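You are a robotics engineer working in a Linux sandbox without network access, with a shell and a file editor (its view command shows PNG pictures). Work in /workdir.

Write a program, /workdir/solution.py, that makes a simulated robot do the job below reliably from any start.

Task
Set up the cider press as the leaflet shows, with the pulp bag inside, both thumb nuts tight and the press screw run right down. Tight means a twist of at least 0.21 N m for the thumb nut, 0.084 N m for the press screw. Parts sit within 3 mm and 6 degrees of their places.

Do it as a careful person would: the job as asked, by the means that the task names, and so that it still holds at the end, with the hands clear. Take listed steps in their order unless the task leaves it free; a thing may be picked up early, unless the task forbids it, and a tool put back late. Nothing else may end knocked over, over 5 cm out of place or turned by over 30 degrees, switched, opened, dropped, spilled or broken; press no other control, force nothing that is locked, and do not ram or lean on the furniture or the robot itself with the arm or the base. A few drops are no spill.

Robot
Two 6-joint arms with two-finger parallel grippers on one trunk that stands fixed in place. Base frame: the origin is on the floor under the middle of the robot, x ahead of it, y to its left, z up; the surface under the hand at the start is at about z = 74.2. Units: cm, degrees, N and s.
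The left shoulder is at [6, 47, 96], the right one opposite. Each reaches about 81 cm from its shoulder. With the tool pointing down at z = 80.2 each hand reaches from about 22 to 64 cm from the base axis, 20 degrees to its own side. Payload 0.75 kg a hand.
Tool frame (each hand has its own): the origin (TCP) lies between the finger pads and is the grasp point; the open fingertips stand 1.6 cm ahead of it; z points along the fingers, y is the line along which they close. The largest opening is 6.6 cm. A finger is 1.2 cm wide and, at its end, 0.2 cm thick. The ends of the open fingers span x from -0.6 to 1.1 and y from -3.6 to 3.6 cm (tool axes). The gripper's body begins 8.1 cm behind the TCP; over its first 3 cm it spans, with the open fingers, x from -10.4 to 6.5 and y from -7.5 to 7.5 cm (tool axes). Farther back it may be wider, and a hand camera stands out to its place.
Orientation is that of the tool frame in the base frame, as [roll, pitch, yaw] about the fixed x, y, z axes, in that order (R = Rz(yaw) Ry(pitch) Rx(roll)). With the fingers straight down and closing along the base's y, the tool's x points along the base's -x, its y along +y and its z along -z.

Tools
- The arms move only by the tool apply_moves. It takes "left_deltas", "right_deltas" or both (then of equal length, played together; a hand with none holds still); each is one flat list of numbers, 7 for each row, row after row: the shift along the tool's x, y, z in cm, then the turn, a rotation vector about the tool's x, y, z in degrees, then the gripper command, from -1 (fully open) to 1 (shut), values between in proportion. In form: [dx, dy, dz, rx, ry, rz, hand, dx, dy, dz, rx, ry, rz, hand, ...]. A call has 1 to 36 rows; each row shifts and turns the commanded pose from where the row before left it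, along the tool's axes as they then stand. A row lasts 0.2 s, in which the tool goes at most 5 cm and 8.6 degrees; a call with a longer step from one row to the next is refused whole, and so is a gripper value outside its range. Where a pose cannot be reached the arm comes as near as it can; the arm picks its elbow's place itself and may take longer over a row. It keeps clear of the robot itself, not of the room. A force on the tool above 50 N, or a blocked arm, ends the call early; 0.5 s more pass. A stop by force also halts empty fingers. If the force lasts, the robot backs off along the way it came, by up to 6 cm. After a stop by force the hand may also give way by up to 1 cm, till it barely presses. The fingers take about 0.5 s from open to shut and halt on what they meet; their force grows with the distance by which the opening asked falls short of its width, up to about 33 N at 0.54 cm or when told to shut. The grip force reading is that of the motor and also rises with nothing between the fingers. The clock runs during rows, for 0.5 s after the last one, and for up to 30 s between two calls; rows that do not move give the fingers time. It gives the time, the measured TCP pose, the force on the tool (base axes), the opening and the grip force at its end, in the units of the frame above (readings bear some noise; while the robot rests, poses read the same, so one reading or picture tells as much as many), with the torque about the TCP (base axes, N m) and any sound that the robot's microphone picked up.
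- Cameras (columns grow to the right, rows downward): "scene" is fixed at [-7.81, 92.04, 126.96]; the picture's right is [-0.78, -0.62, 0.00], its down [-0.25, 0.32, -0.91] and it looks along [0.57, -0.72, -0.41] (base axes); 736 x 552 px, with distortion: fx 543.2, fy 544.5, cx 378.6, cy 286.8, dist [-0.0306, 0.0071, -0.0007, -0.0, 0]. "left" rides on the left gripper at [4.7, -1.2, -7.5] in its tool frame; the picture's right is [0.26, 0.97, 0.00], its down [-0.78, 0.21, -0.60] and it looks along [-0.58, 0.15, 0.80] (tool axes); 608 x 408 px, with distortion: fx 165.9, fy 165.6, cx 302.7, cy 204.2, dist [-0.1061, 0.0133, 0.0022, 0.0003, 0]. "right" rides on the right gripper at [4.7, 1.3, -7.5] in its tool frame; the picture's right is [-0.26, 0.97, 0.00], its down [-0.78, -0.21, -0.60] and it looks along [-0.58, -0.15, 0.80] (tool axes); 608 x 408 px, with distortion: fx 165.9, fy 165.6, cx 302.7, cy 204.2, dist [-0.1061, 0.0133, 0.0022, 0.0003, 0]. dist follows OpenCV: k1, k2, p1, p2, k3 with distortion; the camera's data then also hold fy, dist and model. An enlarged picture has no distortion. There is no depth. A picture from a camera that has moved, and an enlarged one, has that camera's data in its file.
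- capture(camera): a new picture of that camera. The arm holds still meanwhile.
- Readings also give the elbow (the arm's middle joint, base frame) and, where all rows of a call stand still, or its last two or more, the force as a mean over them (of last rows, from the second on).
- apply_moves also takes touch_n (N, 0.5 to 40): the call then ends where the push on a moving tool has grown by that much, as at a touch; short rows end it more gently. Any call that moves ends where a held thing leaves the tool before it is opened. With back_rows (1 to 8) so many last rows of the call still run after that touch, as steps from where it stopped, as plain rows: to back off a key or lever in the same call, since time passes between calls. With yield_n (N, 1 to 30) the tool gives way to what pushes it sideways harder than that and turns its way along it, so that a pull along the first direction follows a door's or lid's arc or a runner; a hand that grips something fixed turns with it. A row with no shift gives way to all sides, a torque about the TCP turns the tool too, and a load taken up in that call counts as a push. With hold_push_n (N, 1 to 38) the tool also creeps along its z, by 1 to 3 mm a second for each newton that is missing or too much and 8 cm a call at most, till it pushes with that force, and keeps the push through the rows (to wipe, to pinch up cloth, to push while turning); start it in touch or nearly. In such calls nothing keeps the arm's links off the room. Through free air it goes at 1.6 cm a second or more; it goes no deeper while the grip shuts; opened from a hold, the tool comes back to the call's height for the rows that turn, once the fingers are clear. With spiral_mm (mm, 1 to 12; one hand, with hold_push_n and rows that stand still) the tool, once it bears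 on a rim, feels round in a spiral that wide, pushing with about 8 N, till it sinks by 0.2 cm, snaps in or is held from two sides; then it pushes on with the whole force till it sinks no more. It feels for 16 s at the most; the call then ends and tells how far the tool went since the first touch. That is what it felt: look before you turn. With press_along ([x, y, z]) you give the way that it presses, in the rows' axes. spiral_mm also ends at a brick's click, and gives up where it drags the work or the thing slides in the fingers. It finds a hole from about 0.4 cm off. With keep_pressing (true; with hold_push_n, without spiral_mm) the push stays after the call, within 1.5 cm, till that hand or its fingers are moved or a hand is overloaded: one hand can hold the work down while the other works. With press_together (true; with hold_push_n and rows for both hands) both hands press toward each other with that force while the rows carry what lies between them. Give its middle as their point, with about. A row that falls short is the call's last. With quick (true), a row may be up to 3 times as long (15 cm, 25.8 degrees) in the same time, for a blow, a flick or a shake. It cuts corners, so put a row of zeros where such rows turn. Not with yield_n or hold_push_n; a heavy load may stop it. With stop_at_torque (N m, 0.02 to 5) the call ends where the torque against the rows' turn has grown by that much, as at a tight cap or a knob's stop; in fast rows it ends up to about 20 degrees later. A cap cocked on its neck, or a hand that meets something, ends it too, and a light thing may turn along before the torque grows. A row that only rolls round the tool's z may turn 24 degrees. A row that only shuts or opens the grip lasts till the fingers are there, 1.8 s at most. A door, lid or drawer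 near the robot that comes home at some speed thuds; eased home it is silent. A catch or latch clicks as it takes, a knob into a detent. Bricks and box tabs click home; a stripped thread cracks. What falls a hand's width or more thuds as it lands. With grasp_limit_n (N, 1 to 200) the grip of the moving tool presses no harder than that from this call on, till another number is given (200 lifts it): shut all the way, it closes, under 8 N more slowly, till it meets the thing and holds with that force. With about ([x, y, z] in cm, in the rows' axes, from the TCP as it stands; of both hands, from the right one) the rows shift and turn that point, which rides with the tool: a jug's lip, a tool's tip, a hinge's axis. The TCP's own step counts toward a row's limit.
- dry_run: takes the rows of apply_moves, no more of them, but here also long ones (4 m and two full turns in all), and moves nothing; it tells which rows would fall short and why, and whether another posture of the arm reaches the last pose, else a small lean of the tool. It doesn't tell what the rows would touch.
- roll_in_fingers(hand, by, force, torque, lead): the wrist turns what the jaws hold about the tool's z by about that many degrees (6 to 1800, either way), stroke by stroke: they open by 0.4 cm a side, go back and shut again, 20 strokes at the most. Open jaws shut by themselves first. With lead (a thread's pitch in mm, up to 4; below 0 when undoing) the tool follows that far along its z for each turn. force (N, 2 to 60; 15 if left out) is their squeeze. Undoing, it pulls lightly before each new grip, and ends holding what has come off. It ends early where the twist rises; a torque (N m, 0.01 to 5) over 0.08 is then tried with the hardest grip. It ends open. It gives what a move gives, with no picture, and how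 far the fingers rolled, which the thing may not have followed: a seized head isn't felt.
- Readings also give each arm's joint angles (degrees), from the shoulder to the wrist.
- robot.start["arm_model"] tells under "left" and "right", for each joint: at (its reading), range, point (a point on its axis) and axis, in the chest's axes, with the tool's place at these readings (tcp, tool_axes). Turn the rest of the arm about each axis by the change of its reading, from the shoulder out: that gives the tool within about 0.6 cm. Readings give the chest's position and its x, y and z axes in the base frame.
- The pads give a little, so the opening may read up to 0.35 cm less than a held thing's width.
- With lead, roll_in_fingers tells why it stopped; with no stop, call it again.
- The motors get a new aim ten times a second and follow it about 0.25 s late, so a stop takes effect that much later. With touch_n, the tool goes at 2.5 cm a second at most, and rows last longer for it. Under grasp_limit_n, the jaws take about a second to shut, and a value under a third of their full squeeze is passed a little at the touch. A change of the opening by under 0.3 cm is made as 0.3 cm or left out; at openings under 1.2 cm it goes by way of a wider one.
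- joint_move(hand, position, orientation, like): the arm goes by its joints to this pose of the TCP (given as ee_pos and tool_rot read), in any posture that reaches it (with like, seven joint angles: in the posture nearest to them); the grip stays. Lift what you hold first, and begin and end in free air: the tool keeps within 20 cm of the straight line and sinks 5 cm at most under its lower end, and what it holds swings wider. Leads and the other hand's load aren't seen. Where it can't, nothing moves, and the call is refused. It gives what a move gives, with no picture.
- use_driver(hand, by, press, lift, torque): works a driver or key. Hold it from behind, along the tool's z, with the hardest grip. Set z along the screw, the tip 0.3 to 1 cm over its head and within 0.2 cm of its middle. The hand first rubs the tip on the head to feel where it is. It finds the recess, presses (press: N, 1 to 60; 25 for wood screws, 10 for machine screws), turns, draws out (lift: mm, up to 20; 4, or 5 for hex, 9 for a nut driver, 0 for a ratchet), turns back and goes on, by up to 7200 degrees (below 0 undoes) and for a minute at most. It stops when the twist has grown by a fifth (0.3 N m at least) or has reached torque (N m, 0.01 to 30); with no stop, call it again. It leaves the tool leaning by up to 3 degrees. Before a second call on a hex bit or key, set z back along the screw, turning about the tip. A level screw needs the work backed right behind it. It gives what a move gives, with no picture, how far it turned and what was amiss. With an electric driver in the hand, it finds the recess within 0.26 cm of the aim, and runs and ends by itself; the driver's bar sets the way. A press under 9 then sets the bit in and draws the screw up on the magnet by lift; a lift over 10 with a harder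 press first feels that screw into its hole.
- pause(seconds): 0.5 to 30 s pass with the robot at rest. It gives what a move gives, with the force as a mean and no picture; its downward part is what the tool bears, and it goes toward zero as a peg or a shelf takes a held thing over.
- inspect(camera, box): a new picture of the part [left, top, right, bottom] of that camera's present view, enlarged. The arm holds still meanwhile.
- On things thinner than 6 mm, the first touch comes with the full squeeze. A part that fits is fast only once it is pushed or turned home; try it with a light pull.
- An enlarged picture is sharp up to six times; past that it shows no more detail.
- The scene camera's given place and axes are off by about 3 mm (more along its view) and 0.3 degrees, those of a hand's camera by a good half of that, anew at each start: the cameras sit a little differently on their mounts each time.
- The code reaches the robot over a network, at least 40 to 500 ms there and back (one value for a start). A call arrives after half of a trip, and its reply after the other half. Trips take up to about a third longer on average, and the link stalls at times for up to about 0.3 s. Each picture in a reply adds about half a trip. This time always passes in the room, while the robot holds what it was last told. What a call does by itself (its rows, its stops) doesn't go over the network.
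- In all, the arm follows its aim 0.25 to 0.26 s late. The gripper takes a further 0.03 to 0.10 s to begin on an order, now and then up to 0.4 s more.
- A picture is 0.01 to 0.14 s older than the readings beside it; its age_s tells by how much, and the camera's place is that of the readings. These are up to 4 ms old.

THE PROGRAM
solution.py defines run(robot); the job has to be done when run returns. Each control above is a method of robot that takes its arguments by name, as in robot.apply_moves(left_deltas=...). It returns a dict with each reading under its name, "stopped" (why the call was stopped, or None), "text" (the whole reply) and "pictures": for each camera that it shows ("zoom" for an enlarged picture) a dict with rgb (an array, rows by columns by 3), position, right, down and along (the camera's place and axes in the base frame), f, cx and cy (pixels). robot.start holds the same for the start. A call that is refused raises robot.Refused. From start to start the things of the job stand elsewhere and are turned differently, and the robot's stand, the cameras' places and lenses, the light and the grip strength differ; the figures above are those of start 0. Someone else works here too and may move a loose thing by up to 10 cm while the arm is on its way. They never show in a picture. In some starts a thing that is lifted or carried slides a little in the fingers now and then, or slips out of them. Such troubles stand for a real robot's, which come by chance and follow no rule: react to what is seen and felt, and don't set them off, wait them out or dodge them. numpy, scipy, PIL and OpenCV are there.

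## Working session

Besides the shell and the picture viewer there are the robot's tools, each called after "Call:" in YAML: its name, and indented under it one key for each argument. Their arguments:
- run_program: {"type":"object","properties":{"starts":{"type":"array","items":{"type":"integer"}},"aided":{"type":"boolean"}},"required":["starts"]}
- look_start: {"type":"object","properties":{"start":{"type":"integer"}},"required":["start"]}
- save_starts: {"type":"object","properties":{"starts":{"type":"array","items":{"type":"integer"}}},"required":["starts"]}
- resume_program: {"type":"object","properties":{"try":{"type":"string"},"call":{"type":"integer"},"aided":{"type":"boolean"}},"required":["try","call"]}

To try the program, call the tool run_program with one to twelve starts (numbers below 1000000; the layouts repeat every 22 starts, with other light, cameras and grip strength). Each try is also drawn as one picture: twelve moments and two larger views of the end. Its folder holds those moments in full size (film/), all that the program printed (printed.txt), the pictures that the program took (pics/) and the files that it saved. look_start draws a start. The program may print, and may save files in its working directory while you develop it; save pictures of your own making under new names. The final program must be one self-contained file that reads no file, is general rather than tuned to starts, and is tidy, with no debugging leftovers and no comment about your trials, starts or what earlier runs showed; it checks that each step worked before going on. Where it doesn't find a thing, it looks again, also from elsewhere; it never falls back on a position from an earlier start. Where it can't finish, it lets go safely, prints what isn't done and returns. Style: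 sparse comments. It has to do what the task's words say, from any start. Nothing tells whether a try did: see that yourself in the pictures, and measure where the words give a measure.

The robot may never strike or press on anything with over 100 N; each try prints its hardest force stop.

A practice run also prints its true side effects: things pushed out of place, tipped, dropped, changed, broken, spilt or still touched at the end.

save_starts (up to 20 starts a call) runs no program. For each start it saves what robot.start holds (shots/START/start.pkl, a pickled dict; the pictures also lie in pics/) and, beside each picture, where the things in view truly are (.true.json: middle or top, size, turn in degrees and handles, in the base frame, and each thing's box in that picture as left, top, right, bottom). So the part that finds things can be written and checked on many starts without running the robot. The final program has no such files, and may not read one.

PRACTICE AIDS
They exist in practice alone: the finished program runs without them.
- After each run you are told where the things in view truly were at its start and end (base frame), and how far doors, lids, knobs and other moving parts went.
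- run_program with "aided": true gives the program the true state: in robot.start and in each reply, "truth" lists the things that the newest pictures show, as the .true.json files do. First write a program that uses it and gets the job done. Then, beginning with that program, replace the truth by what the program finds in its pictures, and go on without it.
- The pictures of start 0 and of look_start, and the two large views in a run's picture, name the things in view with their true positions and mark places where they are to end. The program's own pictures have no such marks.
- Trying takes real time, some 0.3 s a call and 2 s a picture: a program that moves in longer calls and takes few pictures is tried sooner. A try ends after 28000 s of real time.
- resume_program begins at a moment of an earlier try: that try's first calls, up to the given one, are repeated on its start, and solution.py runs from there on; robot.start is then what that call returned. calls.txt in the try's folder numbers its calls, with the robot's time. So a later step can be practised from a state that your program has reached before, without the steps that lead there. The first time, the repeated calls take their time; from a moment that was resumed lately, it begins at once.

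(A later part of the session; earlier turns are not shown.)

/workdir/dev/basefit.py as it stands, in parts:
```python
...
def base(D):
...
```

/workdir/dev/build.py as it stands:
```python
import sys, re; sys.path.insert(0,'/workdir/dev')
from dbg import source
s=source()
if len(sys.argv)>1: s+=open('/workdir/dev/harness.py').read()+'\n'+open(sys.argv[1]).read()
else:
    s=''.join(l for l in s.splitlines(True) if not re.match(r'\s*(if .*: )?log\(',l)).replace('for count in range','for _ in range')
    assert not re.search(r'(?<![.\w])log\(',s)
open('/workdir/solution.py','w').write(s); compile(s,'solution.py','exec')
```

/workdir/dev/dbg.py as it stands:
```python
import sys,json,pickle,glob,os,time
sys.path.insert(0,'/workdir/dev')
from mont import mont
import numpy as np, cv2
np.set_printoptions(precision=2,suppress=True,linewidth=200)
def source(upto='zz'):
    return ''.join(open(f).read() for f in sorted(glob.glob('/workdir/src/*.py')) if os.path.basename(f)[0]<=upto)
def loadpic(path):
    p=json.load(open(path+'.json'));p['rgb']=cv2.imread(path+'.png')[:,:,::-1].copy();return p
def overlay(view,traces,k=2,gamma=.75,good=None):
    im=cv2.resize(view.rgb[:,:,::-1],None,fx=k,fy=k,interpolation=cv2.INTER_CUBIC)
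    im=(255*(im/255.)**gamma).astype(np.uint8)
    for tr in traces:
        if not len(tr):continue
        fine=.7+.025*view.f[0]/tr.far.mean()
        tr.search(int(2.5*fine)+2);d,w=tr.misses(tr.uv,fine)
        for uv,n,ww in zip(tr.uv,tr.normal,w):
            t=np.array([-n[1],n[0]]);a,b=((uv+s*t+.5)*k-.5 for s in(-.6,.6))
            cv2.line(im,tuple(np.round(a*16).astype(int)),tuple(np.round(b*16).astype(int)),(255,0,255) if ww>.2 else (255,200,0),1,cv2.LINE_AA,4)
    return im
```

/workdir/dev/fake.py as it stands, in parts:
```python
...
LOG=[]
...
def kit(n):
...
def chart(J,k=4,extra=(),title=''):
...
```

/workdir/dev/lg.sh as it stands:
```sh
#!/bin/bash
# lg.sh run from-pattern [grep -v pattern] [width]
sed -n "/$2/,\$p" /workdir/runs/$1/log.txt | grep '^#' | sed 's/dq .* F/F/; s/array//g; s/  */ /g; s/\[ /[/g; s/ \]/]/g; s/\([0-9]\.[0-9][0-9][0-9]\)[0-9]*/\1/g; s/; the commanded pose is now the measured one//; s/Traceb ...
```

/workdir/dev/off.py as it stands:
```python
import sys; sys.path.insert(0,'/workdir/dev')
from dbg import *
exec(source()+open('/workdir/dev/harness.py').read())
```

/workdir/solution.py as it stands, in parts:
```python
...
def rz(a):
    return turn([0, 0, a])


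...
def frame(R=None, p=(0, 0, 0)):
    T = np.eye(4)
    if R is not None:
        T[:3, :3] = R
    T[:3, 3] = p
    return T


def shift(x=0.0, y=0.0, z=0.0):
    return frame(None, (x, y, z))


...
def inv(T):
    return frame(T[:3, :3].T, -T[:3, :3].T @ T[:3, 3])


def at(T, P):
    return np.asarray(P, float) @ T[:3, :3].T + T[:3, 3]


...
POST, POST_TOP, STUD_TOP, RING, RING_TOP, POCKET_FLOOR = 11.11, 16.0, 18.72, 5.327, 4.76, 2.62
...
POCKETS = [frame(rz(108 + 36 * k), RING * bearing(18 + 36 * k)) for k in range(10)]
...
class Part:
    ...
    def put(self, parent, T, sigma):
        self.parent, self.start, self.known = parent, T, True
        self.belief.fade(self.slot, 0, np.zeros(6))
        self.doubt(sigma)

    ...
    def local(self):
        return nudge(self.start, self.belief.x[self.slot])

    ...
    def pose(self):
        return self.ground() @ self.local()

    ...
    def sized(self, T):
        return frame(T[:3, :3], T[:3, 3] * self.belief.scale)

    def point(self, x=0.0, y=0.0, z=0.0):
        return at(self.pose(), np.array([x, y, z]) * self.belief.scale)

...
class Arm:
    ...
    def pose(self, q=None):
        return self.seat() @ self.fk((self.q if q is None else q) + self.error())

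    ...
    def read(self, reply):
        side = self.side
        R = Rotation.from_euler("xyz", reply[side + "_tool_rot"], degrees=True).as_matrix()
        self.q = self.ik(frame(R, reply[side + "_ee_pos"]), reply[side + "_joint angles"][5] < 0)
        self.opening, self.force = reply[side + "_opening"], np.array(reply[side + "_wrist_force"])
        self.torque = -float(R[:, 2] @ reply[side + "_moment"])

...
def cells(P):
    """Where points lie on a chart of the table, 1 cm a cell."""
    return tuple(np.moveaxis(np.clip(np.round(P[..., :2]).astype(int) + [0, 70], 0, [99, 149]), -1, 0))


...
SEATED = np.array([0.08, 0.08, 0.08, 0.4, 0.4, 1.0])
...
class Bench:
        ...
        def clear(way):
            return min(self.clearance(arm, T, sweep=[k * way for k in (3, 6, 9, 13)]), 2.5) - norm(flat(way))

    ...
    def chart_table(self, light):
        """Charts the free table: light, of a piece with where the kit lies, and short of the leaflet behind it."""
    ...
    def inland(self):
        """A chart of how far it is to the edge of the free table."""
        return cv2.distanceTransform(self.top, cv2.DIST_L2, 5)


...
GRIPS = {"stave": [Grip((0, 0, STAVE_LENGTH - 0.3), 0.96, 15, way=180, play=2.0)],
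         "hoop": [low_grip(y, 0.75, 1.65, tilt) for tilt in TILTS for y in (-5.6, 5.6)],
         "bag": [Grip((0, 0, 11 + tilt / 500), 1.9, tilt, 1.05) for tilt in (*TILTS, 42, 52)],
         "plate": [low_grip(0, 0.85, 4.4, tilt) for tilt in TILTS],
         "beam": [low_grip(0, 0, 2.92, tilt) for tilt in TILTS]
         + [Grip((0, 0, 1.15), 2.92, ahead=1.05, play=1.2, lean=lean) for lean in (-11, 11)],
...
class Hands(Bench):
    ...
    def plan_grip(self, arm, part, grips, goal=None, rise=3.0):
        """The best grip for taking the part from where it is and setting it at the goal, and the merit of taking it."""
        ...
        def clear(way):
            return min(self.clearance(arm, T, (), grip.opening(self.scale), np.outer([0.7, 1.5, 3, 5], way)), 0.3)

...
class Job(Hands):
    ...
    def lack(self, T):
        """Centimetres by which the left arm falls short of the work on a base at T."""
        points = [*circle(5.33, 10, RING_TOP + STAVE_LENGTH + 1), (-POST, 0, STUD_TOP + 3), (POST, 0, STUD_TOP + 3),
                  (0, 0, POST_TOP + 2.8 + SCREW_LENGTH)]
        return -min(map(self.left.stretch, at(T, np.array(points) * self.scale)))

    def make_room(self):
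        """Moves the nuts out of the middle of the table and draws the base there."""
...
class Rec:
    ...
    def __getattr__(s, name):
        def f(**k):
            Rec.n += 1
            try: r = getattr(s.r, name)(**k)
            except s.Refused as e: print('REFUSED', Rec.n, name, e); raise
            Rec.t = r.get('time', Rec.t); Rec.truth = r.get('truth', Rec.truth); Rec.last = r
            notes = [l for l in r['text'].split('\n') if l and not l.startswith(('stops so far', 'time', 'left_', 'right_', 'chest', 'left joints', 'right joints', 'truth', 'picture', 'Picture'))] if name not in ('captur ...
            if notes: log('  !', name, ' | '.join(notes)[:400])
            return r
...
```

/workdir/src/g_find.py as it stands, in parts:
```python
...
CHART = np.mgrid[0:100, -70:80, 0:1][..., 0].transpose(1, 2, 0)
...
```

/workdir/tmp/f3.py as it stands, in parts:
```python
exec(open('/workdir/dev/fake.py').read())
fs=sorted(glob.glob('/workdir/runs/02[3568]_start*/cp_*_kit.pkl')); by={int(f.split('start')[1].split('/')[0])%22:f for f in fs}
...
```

View /workdir/tmp/c69.png

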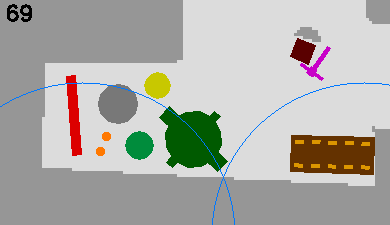

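```bash
cd /workdir; export OMP_NUM_THREADS=1 OPENBLAS_NUM_THREADS=1; cat > dev/m_b.py <<'E'
N=int(os.getcwd().split('start')[-1].split('_')[0]) if 'start' in os.getcwd() else -1
TRIES=8
E
python3 dev/build.py; cp solution.py bak/clean_029.py; rm -rf bak/src_029; cp -r src bak/src_029; python3 dev/build.py dev/m_b.py; python3 -m pyflakes solution.py 2>/dev/null | head
cat > tmp/t5.py <<'E'
exec(open('/workdir/dev/fake.py').read())
import traceback
for n in map(int,sys.argv[2:]):
  for seed in range(int(sys.argv[1])):
    R=np.random.default_rng(100*n+seed);J,F=kit(n);LOG.clear();t0=time.time()
    a=R.uniform(-3,3);d=np.r_[R.uniform(-3,3,2),0];M=frame(rz(a),d)
    for p in J.belief.parts:
        if p.parent is None and p.known:p.start=M@p.local();J.belief.x[p.slot]=0
    J.top=np.ascontiguousarray(J.top[cells(at(inv(M),CHART.reshape(-1,3)))].reshape(100,150));J.chart_table(J.top)
    try:
        J.make_room();r='ok'
    except Trouble as e:r='TROUBLE %s %s'%(e,[x.name for x in traceback.extract_tb(e.__traceback__)][1:])
    cv2.imwrite(f'/workdir/tmp/z{n:02d}_{seed}.png',chart(J,3,title=f'{n}_{seed}'))
    g=[l[1] for l in LOG if l[0]=='grip']
    for s,P in zip(J.staves,POCKETS):s.put(J.base,J.base.sized(P@shift(z=POCKET_FLOOR)),SEATED)
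    ms=[]
    for p,z in((J.hoop,12.5),(J.bag,2.6),(J.plate,12.55),(J.beam,16),(J.nuts[0],17.5),(J.nuts[1],17.5)):
        ms.append(round(J.plan_grip(J.left,p,GRIPS[p.name])[0]));p.put(J.base,J.base.sized(shift(z=z)),SEATED)
    print(n,seed,r,'cpu %.0f'%(time.time()-t0),g,'lack %.1f inland %.0f'%(J.lack(J.base.pose()),J.inland()[cells(J.base.point())]),ms,flush=True)
E
nohup python3 tmp/t5.py 5 66 67 68 69 4 49 6 51 74 75 76 77 12 13 36 15 38 39 41 > tmp/o5.txt 2>&1 &
```

```text
(no output)
```

Call:
run_program:
  starts: [40,34,60,63,35,37,91,58]
  aided: true

```text
start 40: the program ran to its end; ended at 2137 s after 1090 calls; force stops 0; side effects: none; picture: runs/029_start40/film.png
truly, at the start (base frame, cm): press base middle [57.8, -0.2, 84.7], turned -95.0 degrees; oak stave middle [41.3, -17.3, 82.0], turned -112.0 degrees; oak stave middle [39.2, -22.5, 82.0], turned -112.0 degrees; oak stave middle [37.1, -27.7, 82.0], turned -112.0 degrees; oak stave middle [34.9, -32.9, 82.0], turned -112.0 degrees; oak stave middle [32.8, -38.1, 82.0], turned -112.0 degrees; oak stave middle [48.8, -20.3, 82.0], turned -112.0 degrees; oak stave middle [46.6, -25.5, 82.0], turned -112.0 degrees; oak stave middle [44.5, -30.7, 82.0], turned -112.0 degrees; oak stave middle [42.4, -35.9, 82.0], turned -112.0 degrees; oak stave middle [40.2, -41.1, 82.0], turned -112.0 degrees; top hoop middle [63.1, 43.0, 75.9], turned 99.0 degrees; pulp bag middle [69.3, 25.0, 81.1], turned 63.0 degrees; pressing plate middle [51.5, 25.7, 76.4], turned -95.0 degrees; crossbeam middle [39.0, 28.3, 75.9], turned -100.0 degrees; thumb nut middle [41.3, 6.9, 75.7], turned -53.0 degrees
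truly, at the end (base frame, cm): press base middle [45.1, 18.3, 84.7], turned -113.0 degrees; oak stave middle [40.4, 16.7, 83.6], turned 103.0 degrees; oak stave middle [43.0, 22.8, 83.6], turned -149.0 degrees; oak stave middle [49.4, 22.2, 83.6], turned -41.0 degrees; oak stave middle [50.9, 15.8, 83.6], turned -113.0 degrees; oak stave middle [45.3, 12.5, 83.6], turned -5.0 degrees; oak stave middle [42.2, 13.8, 83.6], turned -41.0 degrees; oak stave middle [40.7, 20.2, 83.6], turned 67.0 degrees; oak stave middle [46.3, 23.5, 83.6], turned -5.0 degrees; oak stave middle [51.1, 19.2, 83.6], turned -77.0 degrees; oak stave middle [48.7, 13.3, 83.6], turned 31.0 degrees; top hoop middle [45.8, 18.1, 89.0], turned 23.0 degrees; pulp bag middle [45.9, 17.8, 83.7], turned 49.0 degrees; pressing plate middle [45.8, 18.0, 89.4], turned -107.0 degrees; crossbeam middle [45.8, 18.0, 92.4], turned -113.0 degrees; thumb nut middle [41.3, 7.3, 93.7], turned -32.0 degrees
the beam slipped from the left hand.
the stave slipped from the right hand.
the hoop slipped from the left hand.

start 34: the program ran to its end; ended at 1847 s after 1082 calls; force stops 0; side effects: none; picture: runs/029_start34/film.png
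truly, at the start (base frame, cm): press base middle [47.8, 4.0, 83.0], turned -90.0 degrees; oak stave middle [33.2, -23.4, 80.3], turned -96.0 degrees; oak stave middle [32.6, -28.9, 80.3], turned -96.0 degrees; oak stave middle [32.1, -34.4, 80.3], turned -96.0 degrees; oak stave middle [31.5, -39.9, 80.3], turned -96.0 degrees; oak stave middle [31.0, -45.4, 80.3], turned -96.0 degrees; oak stave middle [41.0, -24.2, 80.3], turned -96.0 degrees; oak stave middle [40.5, -29.7, 80.3], turned -96.0 degrees; oak stave middle [39.9, -35.2, 80.3], turned -96.0 degrees; oak stave middle [39.4, -40.7, 80.3], turned -96.0 degrees; oak stave middle [38.9, -46.1, 80.3], turned -96.0 degrees; top hoop middle [45.9, 50.3, 74.3], turned -69.0 degrees; pulp bag middle [56.6, 30.2, 79.5], turned -19.0 degrees; pressing plate middle [41.1, 26.4, 74.8], turned -100.0 degrees; crossbeam middle [28.9, 34.5, 74.3], turned 98.0 degrees; thumb nut middle [33.0, 6.6, 74.1], turned 16.0 degrees
truly, at the end (base frame, cm): press base middle [39.6, 11.0, 83.0], turned -119.0 degrees; oak stave middle [34.9, 10.0, 81.9], turned 97.0 degrees; oak stave middle [37.9, 15.6, 81.9], turned 25.0 degrees; oak stave middle [44.2, 14.4, 81.9], turned -49.0 degrees; oak stave middle [45.0, 8.0, 81.9], turned -119.0 degrees; oak stave middle [39.2, 5.3, 81.9], turned -11.0 degrees; oak stave middle [36.3, 7.0, 81.9], turned -46.0 degrees; oak stave middle [35.5, 13.3, 81.9], turned 61.0 degrees; oak stave middle [41.3, 16.0, 81.9], turned -13.0 degrees; oak stave middle [45.6, 11.2, 81.9], turned -83.0 degrees; oak stave middle [42.5, 5.7, 81.9], turned -155.0 degrees; top hoop middle [40.2, 10.6, 87.2], turned -135.0 degrees; pulp bag middle [40.0, 10.7, 82.0], turned -38.0 degrees; pressing plate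 middle [40.3, 10.7, 87.6], turned -158.0 degrees; crossbeam middle [40.4, 10.7, 90.5], turned 61.0 degrees; thumb nut middle [34.7, 0.8, 91.8], turned 75.0 degrees

start 60: the program ran to its end; ended at 1666 s after 989 calls; force stops 0; side effects: cp screw is still touched; picture: runs/029_start60/film.png
truly, at the start (base frame, cm): press base middle [59.8, 15.0, 83.3], turned 168.0 degrees; oak stave middle [29.9, 2.4, 80.6], turned -83.0 degrees; oak stave middle [30.6, -3.2, 80.6], turned -83.0 degrees; oak stave middle [31.2, -8.9, 80.6], turned -83.0 degrees; oak stave middle [31.9, -14.5, 80.6], turned -83.0 degrees; oak stave middle [32.6, -20.2, 80.6], turned -83.0 degrees; oak stave middle [38.0, 3.4, 80.6], turned -83.0 degrees; oak stave middle [38.7, -2.3, 80.6], turned -83.0 degrees; oak stave middle [39.3, -7.9, 80.6], turned -83.0 degrees; oak stave middle [40.0, -13.6, 80.6], turned -83.0 degrees; oak stave middle [40.6, -19.3, 80.6], turned -83.0 degrees; top hoop middle [48.4, 66.7, 74.4], turned -74.0 degrees; pulp bag middle [54.2, 45.8, 79.7], turned -111.0 degrees; pressing plate middle [41.7, 46.1, 74.9], turned 180.0 degrees; crossbeam middle [29.3, 49.0, 74.4], turned -99.0 degrees; thumb nut middle [25.7, 20.3, 74.2], turned -160.0 degrees
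truly, at the end (base frame, cm): press base middle [44.6, 23.4, 83.3], turned -163.0 degrees; oak stave middle [40.5, 26.0, 82.2], turned 53.0 degrees; oak stave middle [46.7, 28.0, 82.2], turned -19.0 degrees; oak stave middle [50.5, 22.6, 82.2], turned -91.0 degrees; oak stave middle [46.5, 17.3, 82.2], turned -163.0 degrees; oak stave middle [40.3, 19.4, 82.2], turned -55.0 degrees; oak stave middle [39.4, 22.7, 82.2], turned -91.0 degrees; oak stave middle [43.3, 27.9, 82.2], turned 18.0 degrees; oak stave middle [49.5, 25.9, 82.2], turned -55.0 degrees; oak stave middle [49.3, 19.4, 82.2], turned -126.0 degrees; oak stave middle [43.0, 17.3, 82.2], turned -19.0 degrees; top hoop middle [44.9, 22.7, 87.7], turned -115.0 degrees; pulp bag middle [44.9, 22.9, 82.4], turned -152.0 degrees; pressing plate middle [44.9, 22.6, 88.1], turned 137.0 degrees; crossbeam middle [45.0, 22.6, 91.1], turned 17.0 degrees; thumb nut middle [56.1, 26.1, 92.5], turned 176.0 degrees
the screw slipped from the left hand.
the left arm was stopped.
the left hand met something.
the left hand met something.
the left hand met something.
the left hand met something.
the left hand met something.
the left hand met something.
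FAILED screw

start 63: the program ran to its end; ended at 1975 s after 1137 calls; force stops 2, the hardest at 58 N; side effects: none; picture: runs/029_start63/film.png
truly, at the start (base frame, cm): press base middle [45.6, 6.5, 83.3], turned -90.0 degrees; oak stave middle [35.3, -18.5, 80.7], turned -91.0 degrees; oak stave middle [35.2, -23.8, 80.7], turned -91.0 degrees; oak stave middle [35.0, -29.1, 80.7], turned -91.0 degrees; oak stave middle [34.9, -34.5, 80.7], turned -91.0 degrees; oak stave middle [34.8, -39.8, 80.7], turned -91.0 degrees; oak stave middle [42.9, -18.7, 80.7], turned -91.0 degrees; oak stave middle [42.8, -24.0, 80.7], turned -91.0 degrees; oak stave middle [42.7, -29.3, 80.7], turned -91.0 degrees; oak stave middle [42.5, -34.7, 80.7], turned -91.0 degrees; oak stave middle [42.4, -40.0, 80.7], turned -91.0 degrees; top hoop middle [46.0, 52.5, 75.0], turned -17.0 degrees; pulp bag middle [58.9, 27.3, 79.9], turned -49.0 degrees; pressing plate middle [44.4, 34.0, 75.4], turned -147.0 degrees; crossbeam middle [27.9, 52.2, 75.0], turned -88.0 degrees; thumb nut middle [30.6, 24.3, 74.7], turned 150.0 degrees
truly, at the end (base frame, cm): press base middle [36.6, 13.3, 83.3], turned -89.0 degrees; oak stave middle [33.1, 10.2, 82.2], turned -54.0 degrees; oak stave middle [33.1, 16.4, 82.2], turned 55.0 degrees; oak stave middle [38.9, 18.3, 82.2], turned -17.0 degrees; oak stave middle [42.6, 13.4, 82.2], turned -89.0 degrees; oak stave middle [39.0, 8.4, 82.2], turned -161.0 degrees; oak stave middle [35.8, 8.3, 82.2], turned 163.0 degrees; oak stave middle [32.1, 13.2, 82.2], turned 90.0 degrees; oak stave middle [35.7, 18.3, 82.2], turned 18.0 degrees; oak stave middle [41.5, 16.4, 82.2], turned -54.0 degrees; oak stave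 middle [41.6, 10.3, 82.2], turned -126.0 degrees; top hoop middle [37.3, 13.4, 87.3], turned -87.0 degrees; pulp bag middle [37.3, 13.1, 82.4], turned -76.0 degrees; pressing plate middle [37.4, 13.3, 87.8], turned -177.0 degrees; crossbeam middle [37.3, 13.4, 90.6], turned -90.0 degrees; thumb nut middle [37.2, 24.3, 91.9], turned -84.0 degrees
the screw sits badly in the left hand.
the left hand met something.

start 35: the program ran to its end; ended at 1742 s after 1006 calls; force stops 0; side effects: none; picture: runs/029_start35/film.png
truly, at the start (base frame, cm): press base middle [50.3, 21.5, 84.7], turned -177.0 degrees; oak stave middle [29.3, 3.1, 81.9], turned -93.0 degrees; oak stave middle [28.9, -2.7, 81.9], turned -93.0 degrees; oak stave middle [28.6, -8.5, 81.9], turned -93.0 degrees; oak stave middle [28.3, -14.3, 81.9], turned -93.0 degrees; oak stave middle [28.0, -20.1, 81.9], turned -93.0 degrees; oak stave middle [37.5, 2.6, 81.9], turned -93.0 degrees; oak stave middle [37.2, -3.2, 81.9], turned -93.0 degrees; oak stave middle [36.9, -9.0, 81.9], turned -93.0 degrees; oak stave middle [36.5, -14.7, 81.9], turned -93.0 degrees; oak stave middle [36.2, -20.5, 81.9], turned -93.0 degrees; top hoop middle [51.9, 66.7, 75.7], turned -51.0 degrees; pulp bag middle [53.5, 42.5, 81.1], turned -119.0 degrees; pressing plate middle [38.2, 42.2, 76.1], turned -53.0 degrees; crossbeam middle [24.3, 45.6, 75.7], turned -102.0 degrees; thumb nut middle [29.3, 25.9, 75.4], turned 46.0 degrees
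truly, at the end (base frame, cm): press base middle [42.7, 23.6, 84.7], turned -156.0 degrees; oak stave middle [38.2, 25.7, 83.6], turned 60.0 degrees; oak stave middle [44.3, 28.4, 83.6], turned -12.0 degrees; oak stave middle [48.7, 23.4, 83.6], turned -85.0 degrees; oak stave middle [45.4, 17.6, 83.6], turned 24.0 degrees; oak stave middle [38.8, 19.0, 83.6], turned -48.0 degrees; oak stave middle [37.4, 22.3, 83.6], turned -84.0 degrees; oak stave middle [40.8, 28.1, 83.6], turned 24.0 degrees; oak stave middle [47.2, 26.5, 83.6], turned -49.0 degrees; oak stave middle [48.0, 20.0, 83.6], turned -121.0 degrees; oak stave middle [41.8, 17.3, 83.6], turned 168.0 degrees; top hoop middle [43.0, 22.9, 89.1], turned -107.0 degrees; pulp bag middle [42.9, 22.7, 83.7], turned -155.0 degrees; pressing plate middle [43.1, 22.7, 89.6], turned -89.0 degrees; crossbeam middle [43.2, 22.8, 92.6], turned -157.0 degrees; thumb nut middle [32.1, 18.1, 94.0], turned -77.0 degrees

start 37: the program ran to its end; ended at 1981 s after 1049 calls; force stops 0; side effects: none; picture: runs/029_start37/film.png
truly, at the start (base frame, cm): press base middle [45.5, 11.9, 84.2], turned -93.0 degrees; oak stave middle [28.1, -5.3, 81.6], turned -95.0 degrees; oak stave middle [27.6, -10.6, 81.6], turned -95.0 degrees; oak stave middle [27.1, -15.9, 81.6], turned -95.0 degrees; oak stave middle [26.6, -21.2, 81.6], turned -95.0 degrees; oak stave middle [26.1, -26.5, 81.6], turned -95.0 degrees; oak stave middle [35.7, -6.0, 81.6], turned -95.0 degrees; oak stave middle [35.2, -11.3, 81.6], turned -95.0 degrees; oak stave middle [34.7, -16.6, 81.6], turned -95.0 degrees; oak stave middle [34.2, -21.9, 81.6], turned -95.0 degrees; oak stave middle [33.7, -27.2, 81.6],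 turned -95.0 degrees; top hoop middle [53.2, 47.4, 75.9], turned 25.0 degrees; pulp bag middle [49.8, 31.8, 80.8], turned -77.0 degrees; pressing plate middle [35.5, 45.4, 76.3], turned 64.0 degrees; crossbeam middle [24.3, 37.5, 75.9], turned -85.0 degrees; thumb nut middle [24.3, 13.6, 75.6], turned -75.0 degrees
truly, at the end (base frame, cm): press base middle [35.6, 14.2, 84.2], turned -97.0 degrees; oak stave middle [31.7, 11.5, 83.1], turned -61.0 degrees; oak stave middle [32.5, 17.7, 83.1], turned 47.0 degrees; oak stave middle [41.6, 13.5, 83.1], turned -97.0 degrees; oak stave middle [37.3, 9.0, 83.1], turned -169.0 degrees; oak stave middle [34.1, 9.3, 83.1], turned -25.0 degrees; oak stave middle [31.1, 14.8, 83.1], turned 83.0 degrees; oak stave middle [35.3, 19.3, 83.1], turned 11.0 degrees; oak stave middle [40.9, 16.7, 83.1], turned -60.0 degrees; oak stave middle [40.2, 10.5, 83.1], turned -133.0 degrees; top hoop middle [36.3, 14.0, 88.2], turned -11.0 degrees; pulp bag middle [36.4, 14.0, 83.3], turned -94.0 degrees; pressing plate middle [36.3, 14.1, 88.7], turned 11.0 degrees; crossbeam middle [36.4, 14.0, 91.5], turned -97.0 degrees; thumb nut middle [35.0, 3.2, 92.8], turned -126.0 degrees; thumb nut middle [37.6, 25.0, 92.8], turned -92.0 degrees
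the bag is not to be found.
the nut slipped from the left hand.

start 91: the program ran to its end; ended at 1322 s after 693 calls; force stops 0; side effects: none; picture: runs/029_start91/film.png
truly, at the start (base frame, cm): press base middle [54.2, -3.7, 84.6], turned -90.0 degrees; oak stave middle [30.3, -25.0, 81.9], turned -91.0 degrees; oak stave middle [30.2, -30.6, 81.9], turned -91.0 degrees; oak stave middle [30.0, -36.1, 81.9], turned -91.0 degrees; oak stave middle [29.9, -41.7, 81.9], turned -91.0 degrees; oak stave middle [29.7, -47.3, 81.9], turned -91.0 degrees; oak stave middle [38.3, -25.2, 81.9], turned -91.0 degrees; oak stave middle [38.1, -30.8, 81.9], turned -91.0 degrees; oak stave middle [38.0, -36.3, 81.9], turned -91.0 degrees; oak stave middle [37.9, -41.9, 81.9], turned -91.0 degrees; oak stave middle [37.7, -47.5, 81.9], turned -91.0 degrees; top hoop middle [50.4, 35.6, 75.9], turned 144.0 degrees; pulp bag middle [58.9, 18.1, 81.0], turned -170.0 degrees; pressing plate middle [44.5, 19.7, 76.3], turned 173.0 degrees; crossbeam middle [33.9, 24.2, 75.9], turned -86.0 degrees; thumb nut middle [36.7, 4.1, 75.6], turned -29.0 degrees
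truly, at the end (base frame, cm): press base middle [35.2, 10.0, 84.6], turned -119.0 degrees; oak stave middle [31.2, 12.3, 83.5], turned 61.0 degrees; oak stave middle [37.0, 15.0, 83.5], turned -11.0 degrees; oak stave middle [34.7, -43.9, 76.4], turned 177.0 degrees; oak stave middle [40.7, 6.9, 83.5], turned -119.0 degrees; oak stave middle [34.9, 4.3, 83.5], turned -11.0 degrees; oak stave middle [30.5, 9.0, 83.5], turned 97.0 degrees; oak stave middle [33.7, 14.6, 83.5], turned 25.0 degrees; oak stave middle [40.0, 13.3, 83.5], turned -47.0 degrees; oak stave middle [41.3, 10.3, 83.5], turned -83.0 degrees; oak stave middle [38.2, 4.6, 83.5], turned -155.0 degrees; top hoop middle [50.4, 35.6, 75.9], turned 144.0 degrees; pulp bag middle [58.9, 18.1, 81.0], turned -170.0 degrees; pressing plate middle [35.7, 29.4, 76.3], turned -161.0 degrees; crossbeam middle [45.5, 51.4, 75.9], turned -25.0 degrees; thumb nut middle [39.7, 39.5, 75.6], turned 13.0 degrees
the plate slipped from the left hand.
the stave slipped from the right hand.
the right hand missed the stave.
the right hand missed the stave.
the stave is not where it was.
no hand can get at the stave.
the right hand met something.
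no hand can get at the stave.
no hand can get at the stave.
no hand can get at the stave.
no hand can get at the stave.
no hand can get at the stave.
FAILED s9

start 58: the program ran to its end; ended at 2433 s after 1220 calls; force stops 1, the hardest at 51 N; side effects: none; picture: runs/029_start58/film.png
truly, at the start (base frame, cm): press base middle [57.2, -8.7, 83.2], turned -87.0 degrees; oak stave middle [31.0, -29.1, 80.7], turned -70.0 degrees; oak stave middle [32.8, -34.1, 80.7], turned -70.0 degrees; oak stave middle [34.6, -39.0, 80.7], turned -70.0 degrees; oak stave middle [36.5, -43.9, 80.7], turned -70.0 degrees; oak stave middle [38.3, -48.9, 80.7], turned -70.0 degrees; oak stave middle [38.0, -26.5, 80.7], turned -70.0 degrees; oak stave middle [39.8, -31.4, 80.7], turned -70.0 degrees; oak stave middle [41.7, -36.4, 80.7], turned -70.0 degrees; oak stave middle [43.5, -41.3, 80.7], turned -70.0 degrees; oak stave middle [45.4, -46.3, 80.7], turned -70.0 degrees; top hoop middle [49.5, 34.6, 75.0], turned 18.0 degrees; pulp bag middle [53.5, 14.6, 79.9], turned -54.0 degrees; pressing plate middle [37.9, 3.4, 75.4], turned -170.0 degrees; crossbeam middle [32.5, 29.5, 75.0], turned 122.0 degrees; thumb nut middle [41.1, -12.2, 74.8], turned -72.0 degrees
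truly, at the end (base frame, cm): press base middle [34.6, 8.6, 83.2], turned -108.0 degrees; oak stave middle [30.3, 6.7, 82.2], turned -72.0 degrees; oak stave middle [32.2, 12.5, 82.2], turned 36.0 degrees; oak stave middle [38.4, 12.5, 82.2], turned -36.0 degrees; oak stave middle [35.2, 3.1, 82.2], turned 180.0 degrees; oak stave middle [32.2, 4.1, 82.2], turned 144.0 degrees; oak stave middle [30.4, 9.9, 82.2], turned -108.0 degrees; oak stave middle [35.3, 13.5, 82.2], turned 0.0 degrees; oak stave middle [40.2, 9.9, 82.2], turned -72.0 degrees; oak stave middle [38.3, 4.1, 82.2], turned -144.0 degrees; top hoop middle [35.3, 8.3, 87.2], turned -4.0 degrees; pulp bag middle [35.2, 8.4, 82.3], turned -76.0 degrees; pressing plate middle [35.3, 8.4, 87.7], turned -130.0 degrees; crossbeam middle [35.3, 8.4, 90.4], turned 72.0 degrees; thumb nut middle [38.6, 18.6, 91.7], turned 87.0 degrees; thumb nut middle [31.9, -1.9, 91.7], turned 3.0 degrees
```

```bash
cd /workdir; cut -c1-200 tmp/o5.txt | awk '/TROUBLE/ || /-[5-9][],]/ || /-[0-9][0-9]/' ; wc -l tmp/o5.txt; dev/lg.sh 029_start60 'STAGE nut1' 'mv \|close_in' 210 | head -90
```

```text
68 2 TROUBLE the base does not come within reach ['make_room', 'tow'] cpu 7 ['nut', 'nut'] lack 11.5 inland 13 [-1, 0, 0, -1, -1, -1]
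68 3 ok cpu 9 ['nut', 'nut', 'bag', 'nut'] lack -1.0 inland 19 [-1, 0, 0, -6, -1, -1]
68 4 TROUBLE the base does not come within reach ['make_room', 'tow'] cpu 6 ['nut', 'nut'] lack 11.3 inland 13 [-2, 0, 0, -29, -1, -1]
 lower best -0.3; start [23. -4. 79.] base 4.4/2.8 room 15 [-68.  55.  55. -11.  75. 113.]; end [50. 38. 78.] hoop 2.5/2.5 room 23 [ -6.  31. 105. -18.  35.  66.]; mid [50. 38. 78.] hoop 2.5/2.5 room 
76 0 ok cpu 7 ['nut', 'nut', 'beam', 'plate'] lack -1.1 inland 14 [-1, 0, 0, -6, -2, -1]
13 0 ok cpu 10 ['nut', 'nut', 'nut', 'nut'] lack -1.6 inland 18 [-1, 0, 0, -44, -1, -1]
13 3 ok cpu 7 ['nut', 'nut'] lack -1.0 inland 20 [-1, 0, 0, -21, -1, -1]
36 2 TROUBLE the base does not come within reach ['make_room', 'tow'] cpu 6 ['nut', 'nut'] lack 27.8 inland 24 [-1, -1, 0, -2, -1, -2]
36 3 TROUBLE no clear way for the left arm ['make_room', 'shift_part', 'set_down', 'lower', 'travel'] cpu 4 ['nut', 'nut'] lack 27.5 inland 23 [-1, -1, -1, -2, -137, -2]
96 tmp/o5.txt
#878 t1431 STAGE nut1 True cpu 142
#878 t1431 fetch screw right -2.373 False
#879 t1435 pick right screw [-0. 0.03 -6.] tilt 8.832 cant 0.0 cost 0.0 -2.373
#881 t1440 ob 341 r f269 screw 0.63 [0.24 0.23 -0. 0.5 0.14 1.1]
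#885 t1444 ob 342 r f234 screw 0.67 [0.06 -0.01 -0. 0.21 0.01 0.09]
#888 t1448 grip screw 1.3 1.278
#893 t1464 ob 343 l f454 screw 0.27 [0. 0. 0. 0. 0. 0.]
#894 t1464 ob 344 l f282 screw 0.68 [0.51 2.1 -0.93 -14.01 -1.43 -4.72]
#894 t1464 ob 345 l f282 screw 0.70 [0.3 1.36 -0.51 -7.38 -3.36 -4.51]
#894 t1464 ob 346 l f282 screw 0.61 [0.67 2.95 -1.05 -14.25 -0.99 -5.1]
#894 t1464 ob 347 l f282 screw 0.79 [0.21 0.66 -0.25 -7.11 0.06 -3.67]
#894 t1464 ob 348 l f282 screw 0.34 [0. 0. 0. 0. 0. 0.]
#894 t1464 ob 349 l f282 screw 0.77 [0.05 0.05 0.4 -0.4 -1.72 -1.24]
#894 t1464 ob 350 l f282 screw 0.24 [0. 0. 0. 0. 0. 0.]
#894 t1464 ob 351 l f282 screw 0.77 [-0.09 -0.46 1.06 7.26 -3.63 -0.72]
#894 t1464 ob 352 l f282 screw 0.41 [0.28 -1.41 1.06 9.63 1.67 0.26]
#894 t1464 ob 353 l f282 screw 0.75 [-0.21 -0.87 1.82 15.02 -6.18 -0.63]
#894 t1464 ob 354 l f282 screw 0.49 [0.49 -0.52 1.96 3.73 2.27 -0.18]
#894 t1464 slid screw 0.269 0.792 [-0.38 0.03 2.46 -4. -22.9 0.12]
#897 t1470 ob 355 l f407 screw 0.83 [-0.04 -0.03 0.04 -0.49 -0.99 -0.07]
#900 t1474 grip screw 2.81 2.809
#904 t1484 goal screw -1.515
#906 t1492 ob 356 l f353 screw 0.81 [-0. -0. -0.01 -0.04 -1.22 -2.44] base 0.83 [-0.12 0.02 -0. 0.16 0.1 0.24] TE[-0.02 -0.43 0.11] tilt 0/0 beam 0.98 [-0.09 -0.03 -0. 0.17 0.09 0.24] TE[-0.08 -0.44 0.25] tilt 
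#909 t1495 ob 357 l f356 screw 0.83 [0. -0.01 0.01 0.02 -0.04 -0.13] base 0.82 [-0.01 0.04 0. 0.07 0. -0.02] TE[-0.02 -0.44 0.12] tilt 0/0 beam 0.96 [-0.01 0.02 0.01 0.09 0. -0.02] TE[-0.09 -0.45 0.26] tilt 0/0
#915 t1502 lower screw 0 -0.455 0 [-0.06 0. -0. 0.12 0.09 0.06] [3. -1.9 -0.8]
#915 t1502 seated screw -0.455 [-0.06 0. -0. 0.12 0.09 0.06] [3. -1.9 -0.8]
#917 t1510 tug 0.762 [-4.9 2.1 -13.3] 0.670 2.77
#917 t1510 goal screw -1.370
#918 t1512 ! apply_moves stopped in row 4 (left hand): the held thing left the tool
#918 t1512 MISHAP Dropped('the screw slipped from the left hand') run_down:2371>start_screw:2348>lower:1813>travel:1328>_follow:2541>follow:886>call:841 
#922 t1523 ob 358 l f266 base 0.86 [-0.07 0.18 -0.01 -0.02 -0.04 0.11] TE[-0.11 -0.25 0.11] tilt 0/0
#925 t1527 ! apply_moves stopped in row 5 (left hand): the arm was blocked
#925 t1527 MISHAP Trouble('the left arm was stopped') recover:2438>find_again:1515><genexpr>:1515>search:1487>travel:1329 best 0.0; start [49. 26. 103.] base 7.7/7.7 room 48 [-34. 17. 77. 11. 78. -25.]; end [39
#928 t1532 ob 359 l f266 base 0.85 [-0.1 0.69 -0.01 0.01 -0.05 -0.06] TE[-0.14 -0.18 0.1] tilt 0/0
#936 t1547 guesses [0.02, 0.02, -0.09, -0.09]
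#936 t1547 trial screw [44.19 23.22 101.19] [0.12 -0.06 0.99] [[0.42, 0.0, 0.0, 0.57, 0.53], [0.06, 0.0, 0.0, 0.03, 0.07]]
#936 t1547 trial 
#936 t1547 score 1.146 -0.244
#936 t1547 trial screw [44.05 22.23 97.29] [0.06 -0.06 1.] [[0.45, 0.0, 0.0, 0.24, 0.46], [0.68, 0.0, 0.0, 0.19, 0.67]]
#936 t1547 trial 
#936 t1547 score 1.011 -0.168
#936 t1547 trial screw [48.15 18.17 85.06] [-0. -0.09 1.] [[0.18, 0.0, 0.0, 0.0, 0.18], [0.82, 0.0, 0.0, 0.02, 0.82]]
#936 t1547 trial 
#936 t1547 score 0.522 0.021
#936 t1547 trial screw [48.36 19.46 84.88] [-0.11 0.23 0.97] [[0.19, 0.0, 0.0, 0.0, 0.19], [0.84, 0.0, 0.0, 0.0, 0.84]]
#936 t1547 trial 
#936 t1547 score 0.523 0.018
#936 t1547 trial screw [63.93 40.54 74.63] [0. 1. 0.09] [[0.31, 0.0, 0.27, 0.22, 0.31], [0.41, 0.0, 0.2, 0.0, 0.41]]
#936 t1547 trial 
#936 t1547 score 0.630 -0.245
#936 t1547 trial screw [54.92 -0.24 74.49] [0.13 0.98 0.14] [[0.43, 0.23, 0.0, 0.0, 0.38], [0.01, 0.05, 0.0, 0.0, 0.01]]
#936 t1547 trial 
#936 t1547 score 0.417 -0.419
#936 t1547 trial screw [63.1 40.74 74.63] [0. 1. 0.09] [[0.3, 0.0, 0.23, 0.19, 0.3], [0.24, 0.0, 0.15, 0.0, 0.24]]
#936 t1547 trial 
#936 t1547 score 0.549 -0.471
#936 t1547 trial screw [22.38 9.89 74.63] [0. 1. 0.09] [[0.0, 0.0, 0.0, 0.27, 0.0], [0.0, 0.0, 0.0, 0.47, 0.0]]
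#936 t1547 trial 
#936 t1547 score 0.256 -0.185
#936 t1547 search screw -inf [44.79 21.69 100.87] [0.02 -0.01 1.]
#936 t1547 found screw False
#944 t1568 guesses [0.21, 0.21, 0.17, 0.17]
#944 t1568 trial screw [44.46 22.56 99.13] [0.04 -0.03 1.] [[0.49, 0.38, 0.61, 0.28, 0.49], [0.54, 0.56, 0.61, 0.51, 0.54]]
#944 t1568 trial 
#944 t1568 score 1.673 -0.164
#944 t1568 trial screw [44.93 22.31 97.27] [-0.02 0. 1.] [[0.71, 0.79, 0.72, 0.61, 0.72], [0.76, 0.7, 0.71, 0.72, 0.78]]
#944 t1568 trial 
#944 t1568 score 2.325 0.157
#944 t1568 trial screw [70.6 37.45 74.94] [-0.33 0.91 0.24] [[0.33, 0.44, 0.14, 0.0, 0.08], [0.54, 0.57, 0.51, 0.0, 0.36]]
#944 t1568 trial 
#944 t1568 score 0.685 -0.066
#944 t1568 trial screw [70.09 47.9 79.14] [0.22 0.9 -0.37] [[0.44, 0.29, 0.32, 0.0, 0.49], [0.62, 0.73, 0.63, 0.0, 0.62]]
#944 t1568 trial 
#944 t1568 score 1.132 0.140
#944 t1568 trial screw [70.88 39.41 74.63] [0. 1. 0.09] [[0.35, 0.27, 0.29, 0.0, 0.35], [0.53, 0.73, 0.65, 0.0, 0.53]]
#944 t1568 trial 
#944 t1568 score 1.008 0.171
#944 t1568 trial screw [70.56 38.35 74.63] [0. 1. 0.09] [[0.27, 0.24, 0.22, 0.0, 0.27], [0.52, 0.65, 0.54, 0.0, 0.52]]
#944 t1568 trial 
#944 t1568 score 0.862 0.169
#944 t1568 trial screw [67.21 35.7 73.65] [-0.06 0.94 0.34] [[0.35, 0.62, 0.25, 0.19, 0.18], [0.46, 0.68, 0.55, 0.02, 0.54]]
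#944 t1568 trial 
#944 t1568 score 0.919 -1.359
#944 t1568 trial screw [64.71 46.25 75.88] [0.01 1. -0.03] [[0.35, 0.37, 0.23, 0.0, 0.39], [0.28, 0.72, 0.4, 0.0, 0.27]]
#944 t1568 trial 
#944 t1568 score 0.896 -0.042
#944 t1568 trial screw [65.2 38.73 74.15] [0.11 0.99 0.08] [[0.46, 0.29, 0.47, 0.16, 0.41], [0.44, 0.04, 0.41, 0.0, 0.44]]
#944 t1568 trial 
#944 t1568 score 0.927 -0.394
#944 t1568 trial screw [21.51 21.99 74.63] [0. 1. 0.09] [[0.0, 0.0, 0.0, 0.16, 0.0], [0.0, 0.0, 0.0, 0.34, 0.0]]
```

```bash
cd /workdir; dev/lg.sh 029_start60 '^#912 ' 'trial\|score\|guesses\| ob ' 170 | head -90; grep -h "tug" runs/029*/log.txt runs/028*/log.txt | cut -c1-100
```

```text
#912 t1499 mv l 2 [44.91 21.51 103.53] err [-0.07 -0.04 -0.05] F [0. 0. -3.] 
#912 t1499 close_in [0.09 0.03 0.05] [-0.08 -0.14 0.21]
#913 t1500 mv l 2 [44.91 21.51 103.53] err [-0.07 -0.04 -0.05] F [-1. 0. -4.] 
#913 t1500 close_in [0.09 0.02 0.05] [-0.09 -0.14 0.01]
#914 t1501 mv l 1 [44.94 21.55 103.53] err [-0.04 -0. -0.05] F [-2. -0. -5.] 
#914 t1501 close_in [0.06 -0.02 0.05] [-0.09 -0.14 0.01]
#915 t1502 mv l 5 [45.04 21.55 102.72] err [0.07 -0. 0.45] F [3. -2. -1.] 
#915 t1502 lower screw 0 -0.455 0 [-0.06 0. -0. 0.12 0.09 0.06] [3. -1.9 -0.8]
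#915 t1502 seated screw -0.455 [-0.06 0. -0. 0.12 0.09 0.06] [3. -1.9 -0.8]
#917 t1510 mv l 5 [44.85 21.63 103.25] err [-0.13 0.03 -0.24] F [-5. 2. -13.] 
#917 t1510 tug 0.762 [-4.9 2.1 -13.3] 0.670 2.77
#917 t1510 goal screw -1.370
#918 t1512 ! apply_moves stopped in row 4 (left hand): the held thing left the tool
#918 t1512 MISHAP Dropped('the screw slipped from the left hand') run_down:2371>start_screw:2348>lower:1813>travel:1328>_follow:2541>follow:886>call:841 
#920 t1520 mv l 31 [25.87 35.15 107.75] err [-0.13 0.15 0.17] F [2. -1. 1.] 
#921 t1523 mv l 12 [48.09 32.67 108.33] err [0.08 -0.1 -0.7] F [-3. 0. -2.] 
#923 t1526 mv l 6 [48.65 25.72 102.79] err [2.11 3.63 2.33] F [2. 12. 28.] 
#925 t1527 ! apply_moves stopped in row 5 (left hand): the arm was blocked
#925 t1527 mv l 10 [47.41 23.67 101.41] err [8.48 8.89 2.59] F [2. -6. -5.] stopped in row 5 (left hand): the arm was blocked
#925 t1527 MISHAP Trouble('the left arm was stopped') recover:2438>find_again:1515><genexpr>:1515>search:1487>travel:1329 best 0.0; start [49. 26. 103.] base 7.7/7.7 room
#926 t1530 mv l 9 [26.44 36.54 108.72] err [0.44 1.54 1.14] F [3. -1. 0.] 
#927 t1532 mv l 9 [48.1 33.1 108.37] err [0.2 0.15 -0.65] F [-3. 1. -2.] 
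#929 t1535 mv l 6 [47.6 22.99 101.93] err [1.06 0.9 1.47] F [-0. 1. -0.] 
#931 t1538 mv l 14 [37.48 14.23 97.77] err [-1.46 -0.56 -1.05] F [1. -0. 1.] 
#933 t1544 mv l 20 [36. 29.23 97.37] err [0.02 0.25 -0.38] F [0. 0. 2.] 
#935 t1547 mv l 12 [52.28 33.01 103.12] err [0.08 -0.19 -0.1] F [-4. -0. -0.] 
#936 t1547 search screw -inf [44.79 21.69 100.87] [0.02 -0.01 1.]
#936 t1547 found screw False
#937 t1558 mv l 11 [46.37 22.67 115.49] err [-0.09 -0.17 0.24] F [-1. 1. -1.] 
#939 t1561 mv l 13 [38.83 15.32 113.17] err [-0.12 -0.12 -0.44] F [3. -4. 2.] 
#941 t1565 mv l 14 [35.66 29.97 112.7] err [-0.16 0.37 0.16] F [2. -1. 1.] 
#943 t1568 mv l 12 [51.39 30.92 112.49] err [0.35 -0.06 -0.44] F [-5. -0. -3.] 
#944 t1568 search screw 2.325 [44.93 22.31 97.27] [-0.02 0. 1.]
#944 t1568 found screw 
#945 t1583 mv l 24 [44.8 22.13 104.27] err [-0.08 -0.18 -0.13] F [4. -2. 2.] 
#946 t1583 height [-0.06 0.06 26.23] 0.011
#947 t1585 mv l 4 [44.81 22.26 103.16] err [-0.06 -0.03 0.67] F [2. -2. 6.] 
#947 t1585 close_in [0.06 0.03 -1.27] [0.44 0.57 -0.02]
#948 t1586 mv l 4 [45.12 22.36 103.19] err [0.25 0.07 1.3] F [-1. -0. 21.] 
#948 t1586 close_in [-0.25 -0.07 -1.3] [0.84 1.57 0.09]
#949 t1588 mv l 4 [45.19 22.37 103.19] err [0.32 0.08 1.29] F [0. 0. 28.] 
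#949 t1588 close_in [-0.32 -0.08 -1.29] [0.87 1.92 -0.11]
#949 t1588 MISHAP Trouble('the left hand met something') run_down:2376>take_again:2317>close_in:1684 
#950 t1591 mv l 13 [25.87 34.85 106.72] err [-0.13 -0.15 -0.85] F [2. -1. 1.] 
#951 t1594 mv l 12 [47.82 33.73 108.5] err [0.09 0.14 -0.53] F [-2. -0. -1.] 
#953 t1598 mv l 15 [44.74 22.23 104.55] err [-0.12 -0.14 0.17] F [4. -2. 2.] 
#954 t1598 height [-0.03 0.03 26.22] 0.011
#955 t1600 mv l 4 [44.97 22.36 103.11] err [0.11 0.07 0.63] F [-2. 0. 13.] 
#955 t1600 close_in [-0.11 -0.07 -1.23] [0.51 0.55 0.39]
#956 t1602 mv l 4 [44.96 22.35 103.07] err [0.1 0.05 1.19] F [-4. 3. 23.] 
#956 t1602 close_in [-0.1 -0.05 -1.19] [0.9 1.31 0.09]
#957 t1603 mv l 4 [44.96 22.34 103.06] err [0.1 0.04 1.18] F [-6. 4. 29.] 
#957 t1603 close_in [-0.1 -0.04 -1.18] [0.85 1.4 -0.01]
#957 t1603 MISHAP Trouble('the left hand met something') run_down:2376>take_again:2317>close_in:1684 
#958 t1607 mv l 14 [25.97 34.73 106.77] err [-0.02 -0.27 -0.8] F [2. -1. 0.] 
#959 t1610 mv l 12 [47.83 33.59 108.6] err [0.08 0.01 -0.42] F [-3. -0. -2.] 
#961 t1614 mv l 15 [44.68 22.15 104.33] err [-0.09 -0.22 -0.04] F [4. -2. 1.] 
#962 t1614 height [-0.03 0.03 26.22] 0.011
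#963 t1616 mv l 4 [44.9 22.48 103.12] err [0.06 0.2 0.65] F [-1. 0. 12.] 
#963 t1616 close_in [-0.06 -0.2 -1.25] [0.46 0.73 0.13]
#964 t1617 mv l 4 [44.88 22.47 103.07] err [0.04 0.19 1.2] F [-3. 3. 22.] 
#964 t1617 close_in [-0.04 -0.19 -1.2] [1.02 1.13 -0.37]
#965 t1619 mv l 4 [44.9 22.46 103.07] err [0.06 0.18 1.2] F [-7. 6. 26.] 
#965 t1619 close_in [-0.06 -0.18 -1.2] [0.97 1.22 -0.37]
#965 t1619 MISHAP Trouble('the left hand met something') run_down:2376>take_again:2317>close_in:1684 
#966 t1622 mv l 13 [26.1 35. 106.89] err [0.1 -0. -0.67] F [1. -1. 2.] 
#967 t1625 mv l 12 [47.95 33.24 108.68] err [0.21 -0.33 -0.32] F [-2. 0. -1.] 
#969 t1629 mv l 15 [44.72 22.17 104.22] err [-0.07 -0.18 -0.15] F [4. -3. 1.] 
#970 t1629 height [-0.04 0.02 26.22] 0.011
#971 t1631 mv l 4 [44.82 22.29 103.11] err [-0.04 0.01 0.63] F [1. -1. 6.] 
#971 t1631 close_in [0.04 -0.01 -1.23] [0.58 0.91 0.35]
#972 t1633 mv l 4 [44.84 22.31 103.04] err [-0.03 0.03 1.17] F [-4. 2. 23.] 
#972 t1633 close_in [0.03 -0.03 -1.17] [1.2 1.01 -0.05]
#973 t1634 mv l 4 [44.84 22.3 103.05] err [-0.02 0.02 1.17] F [-6. 3. 29.] 
#973 t1634 close_in [0.02 -0.02 -1.17] [0.88 1.18 -0.15]
#973 t1634 MISHAP Trouble('the left hand met something') run_down:2376>take_again:2317>close_in:1684 
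#974 t1638 mv l 14 [25.91 35.28 106.8] err [-0.09 0.28 -0.77] F [1. -1. 2.] 
#975 t1641 mv l 12 [48.15 33.34 108.39] err [0.4 -0.23 -0.62] F [-2. 0. -2.] 
#977 t1645 mv l 15 [44.74 22.27 104.45] err [-0.1 -0.09 0.08] F [3. -2. 1.] 
#978 t1645 height [-0.03 0.02 26.22] 0.011
#979 t1647 mv l 4 [44.87 22.45 103.1] err [0.02 0.15 0.63] F [-2. 1. 12.] 
#979 t1647 close_in [-0.02 -0.15 -1.23] [0.24 0.46 -0.08]
#980 t1648 mv l 4 [44.85 22.41 103.05] err [0. 0.11 1.18] F [-5. 4. 20.] 
#980 t1648 close_in [-0. -0.11 -1.18] [0.89 1.13 -0.38]
#981 t1650 mv l 4 [44.85 22.43 103.06] err [0. 0.13 1.19] F [-5. 4. 28.] 
#981 t1650 close_in [-0. -0.13 -1.19] [0.94 1.28 0.02]
#981 t1650 MISHAP Trouble('the left hand met something') run_down:2376>take_again:2317>close_in:1684 
#982 t1653 mv l 14 [26.11 35.18 107.03] err [0.11 0.18 -0.53] F [1. -1. 2.] 
#983 t1657 mv l 12 [47.84 33.23 108.18] err [0.1 -0.37 -0.82] F [-2. 1. -1.] 
#985 t1661 mv l 15 [44.97 22.28 104.23] err [0.19 -0.13 -0.13] F [4. -2. 1.] 
#994 t1711 tug 0.011131934557141676 [ -1.4   0.6 -18.5] 0.1457861804145466 2.72
#921 t1606 tug 0.018943459631671544 [ -1.8   2.1 -19.7] 0.17742929590738754 2.86
#956 t1829 tug 0.015002814223066707 [ -0.4  -0.4 -13. ] -0.11236487187726141 2.55
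#1019 t2016 tug 0.008139527484317455 [ -1.9   0.9 -12.9] -0.43885891589583537 2.73
#1127 t2262 tug 0.016284068639905058 [ -0.5   2.4 -14.9] -0.08188022326169175 2.59
#917 t1510 tug 0.7622240813644225 [ -4.9   2.1 -13.3] 0.670988904906423 2.77
#1053 t1843 tug 0.02269618224974579 [  2.1  -1.3 -11.8] -0.2197029411425575 2.62
#939 t1602 tug MISS 0.8701446295988262 [-1.9  2.8 -2.8] False
#1049 t1835 tug 0.009136349028878499 [  0.6  -1.  -18.8] 0.2687006888790222 2.7
#934 t1868 tug MISS 1.081630485358005 [-3.6  0.9 -3.2] False
#1147 t2332 tug 0.01999716366759685 [ -2.2   1.7 -15.2] 0.15621587480460164 2.85
#957 t1907 tug MISS 1.0197815370178631 [-2.6  2.8 -2.7] False
#1064 t2134 tug 0.03502531189208469 [ -2.3   1.8 -13.6] -0.08089553890377488 2.59
#1124 t2409 tug MISS 0.8809943082195701 [-2.6  2.5 -3.4] False
#1245 t2712 tug 0.0255039368115888 [ -0.6  -0.6 -17. ] 0.14126621901195335 2.59
#868 t1484 tug MISS 0.9501126350269118 [-3.7  2.9 -3. ] True
#1085 t1885 tug 0.015356169298641476 [ -3.2   1.7 -14.3] -0.2532196472131716 2.78
#892 t1719 tug MISS 0.5617559756307884 [ 0.6  1.1 -1.7] False
#1021 t1996 tug 0.34036140512637303 [  0.9  -2.8 -23. ] 0.1652423893412589 2.68
#1070 t1808 tug MISS 0.9389179786109452 [-0.8  0.9 -3.3] False
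#1193 t2060 tug 0.2521248532708569 [  2.1  -2.9 -23.4] 0.06950902727975006 2.61
```

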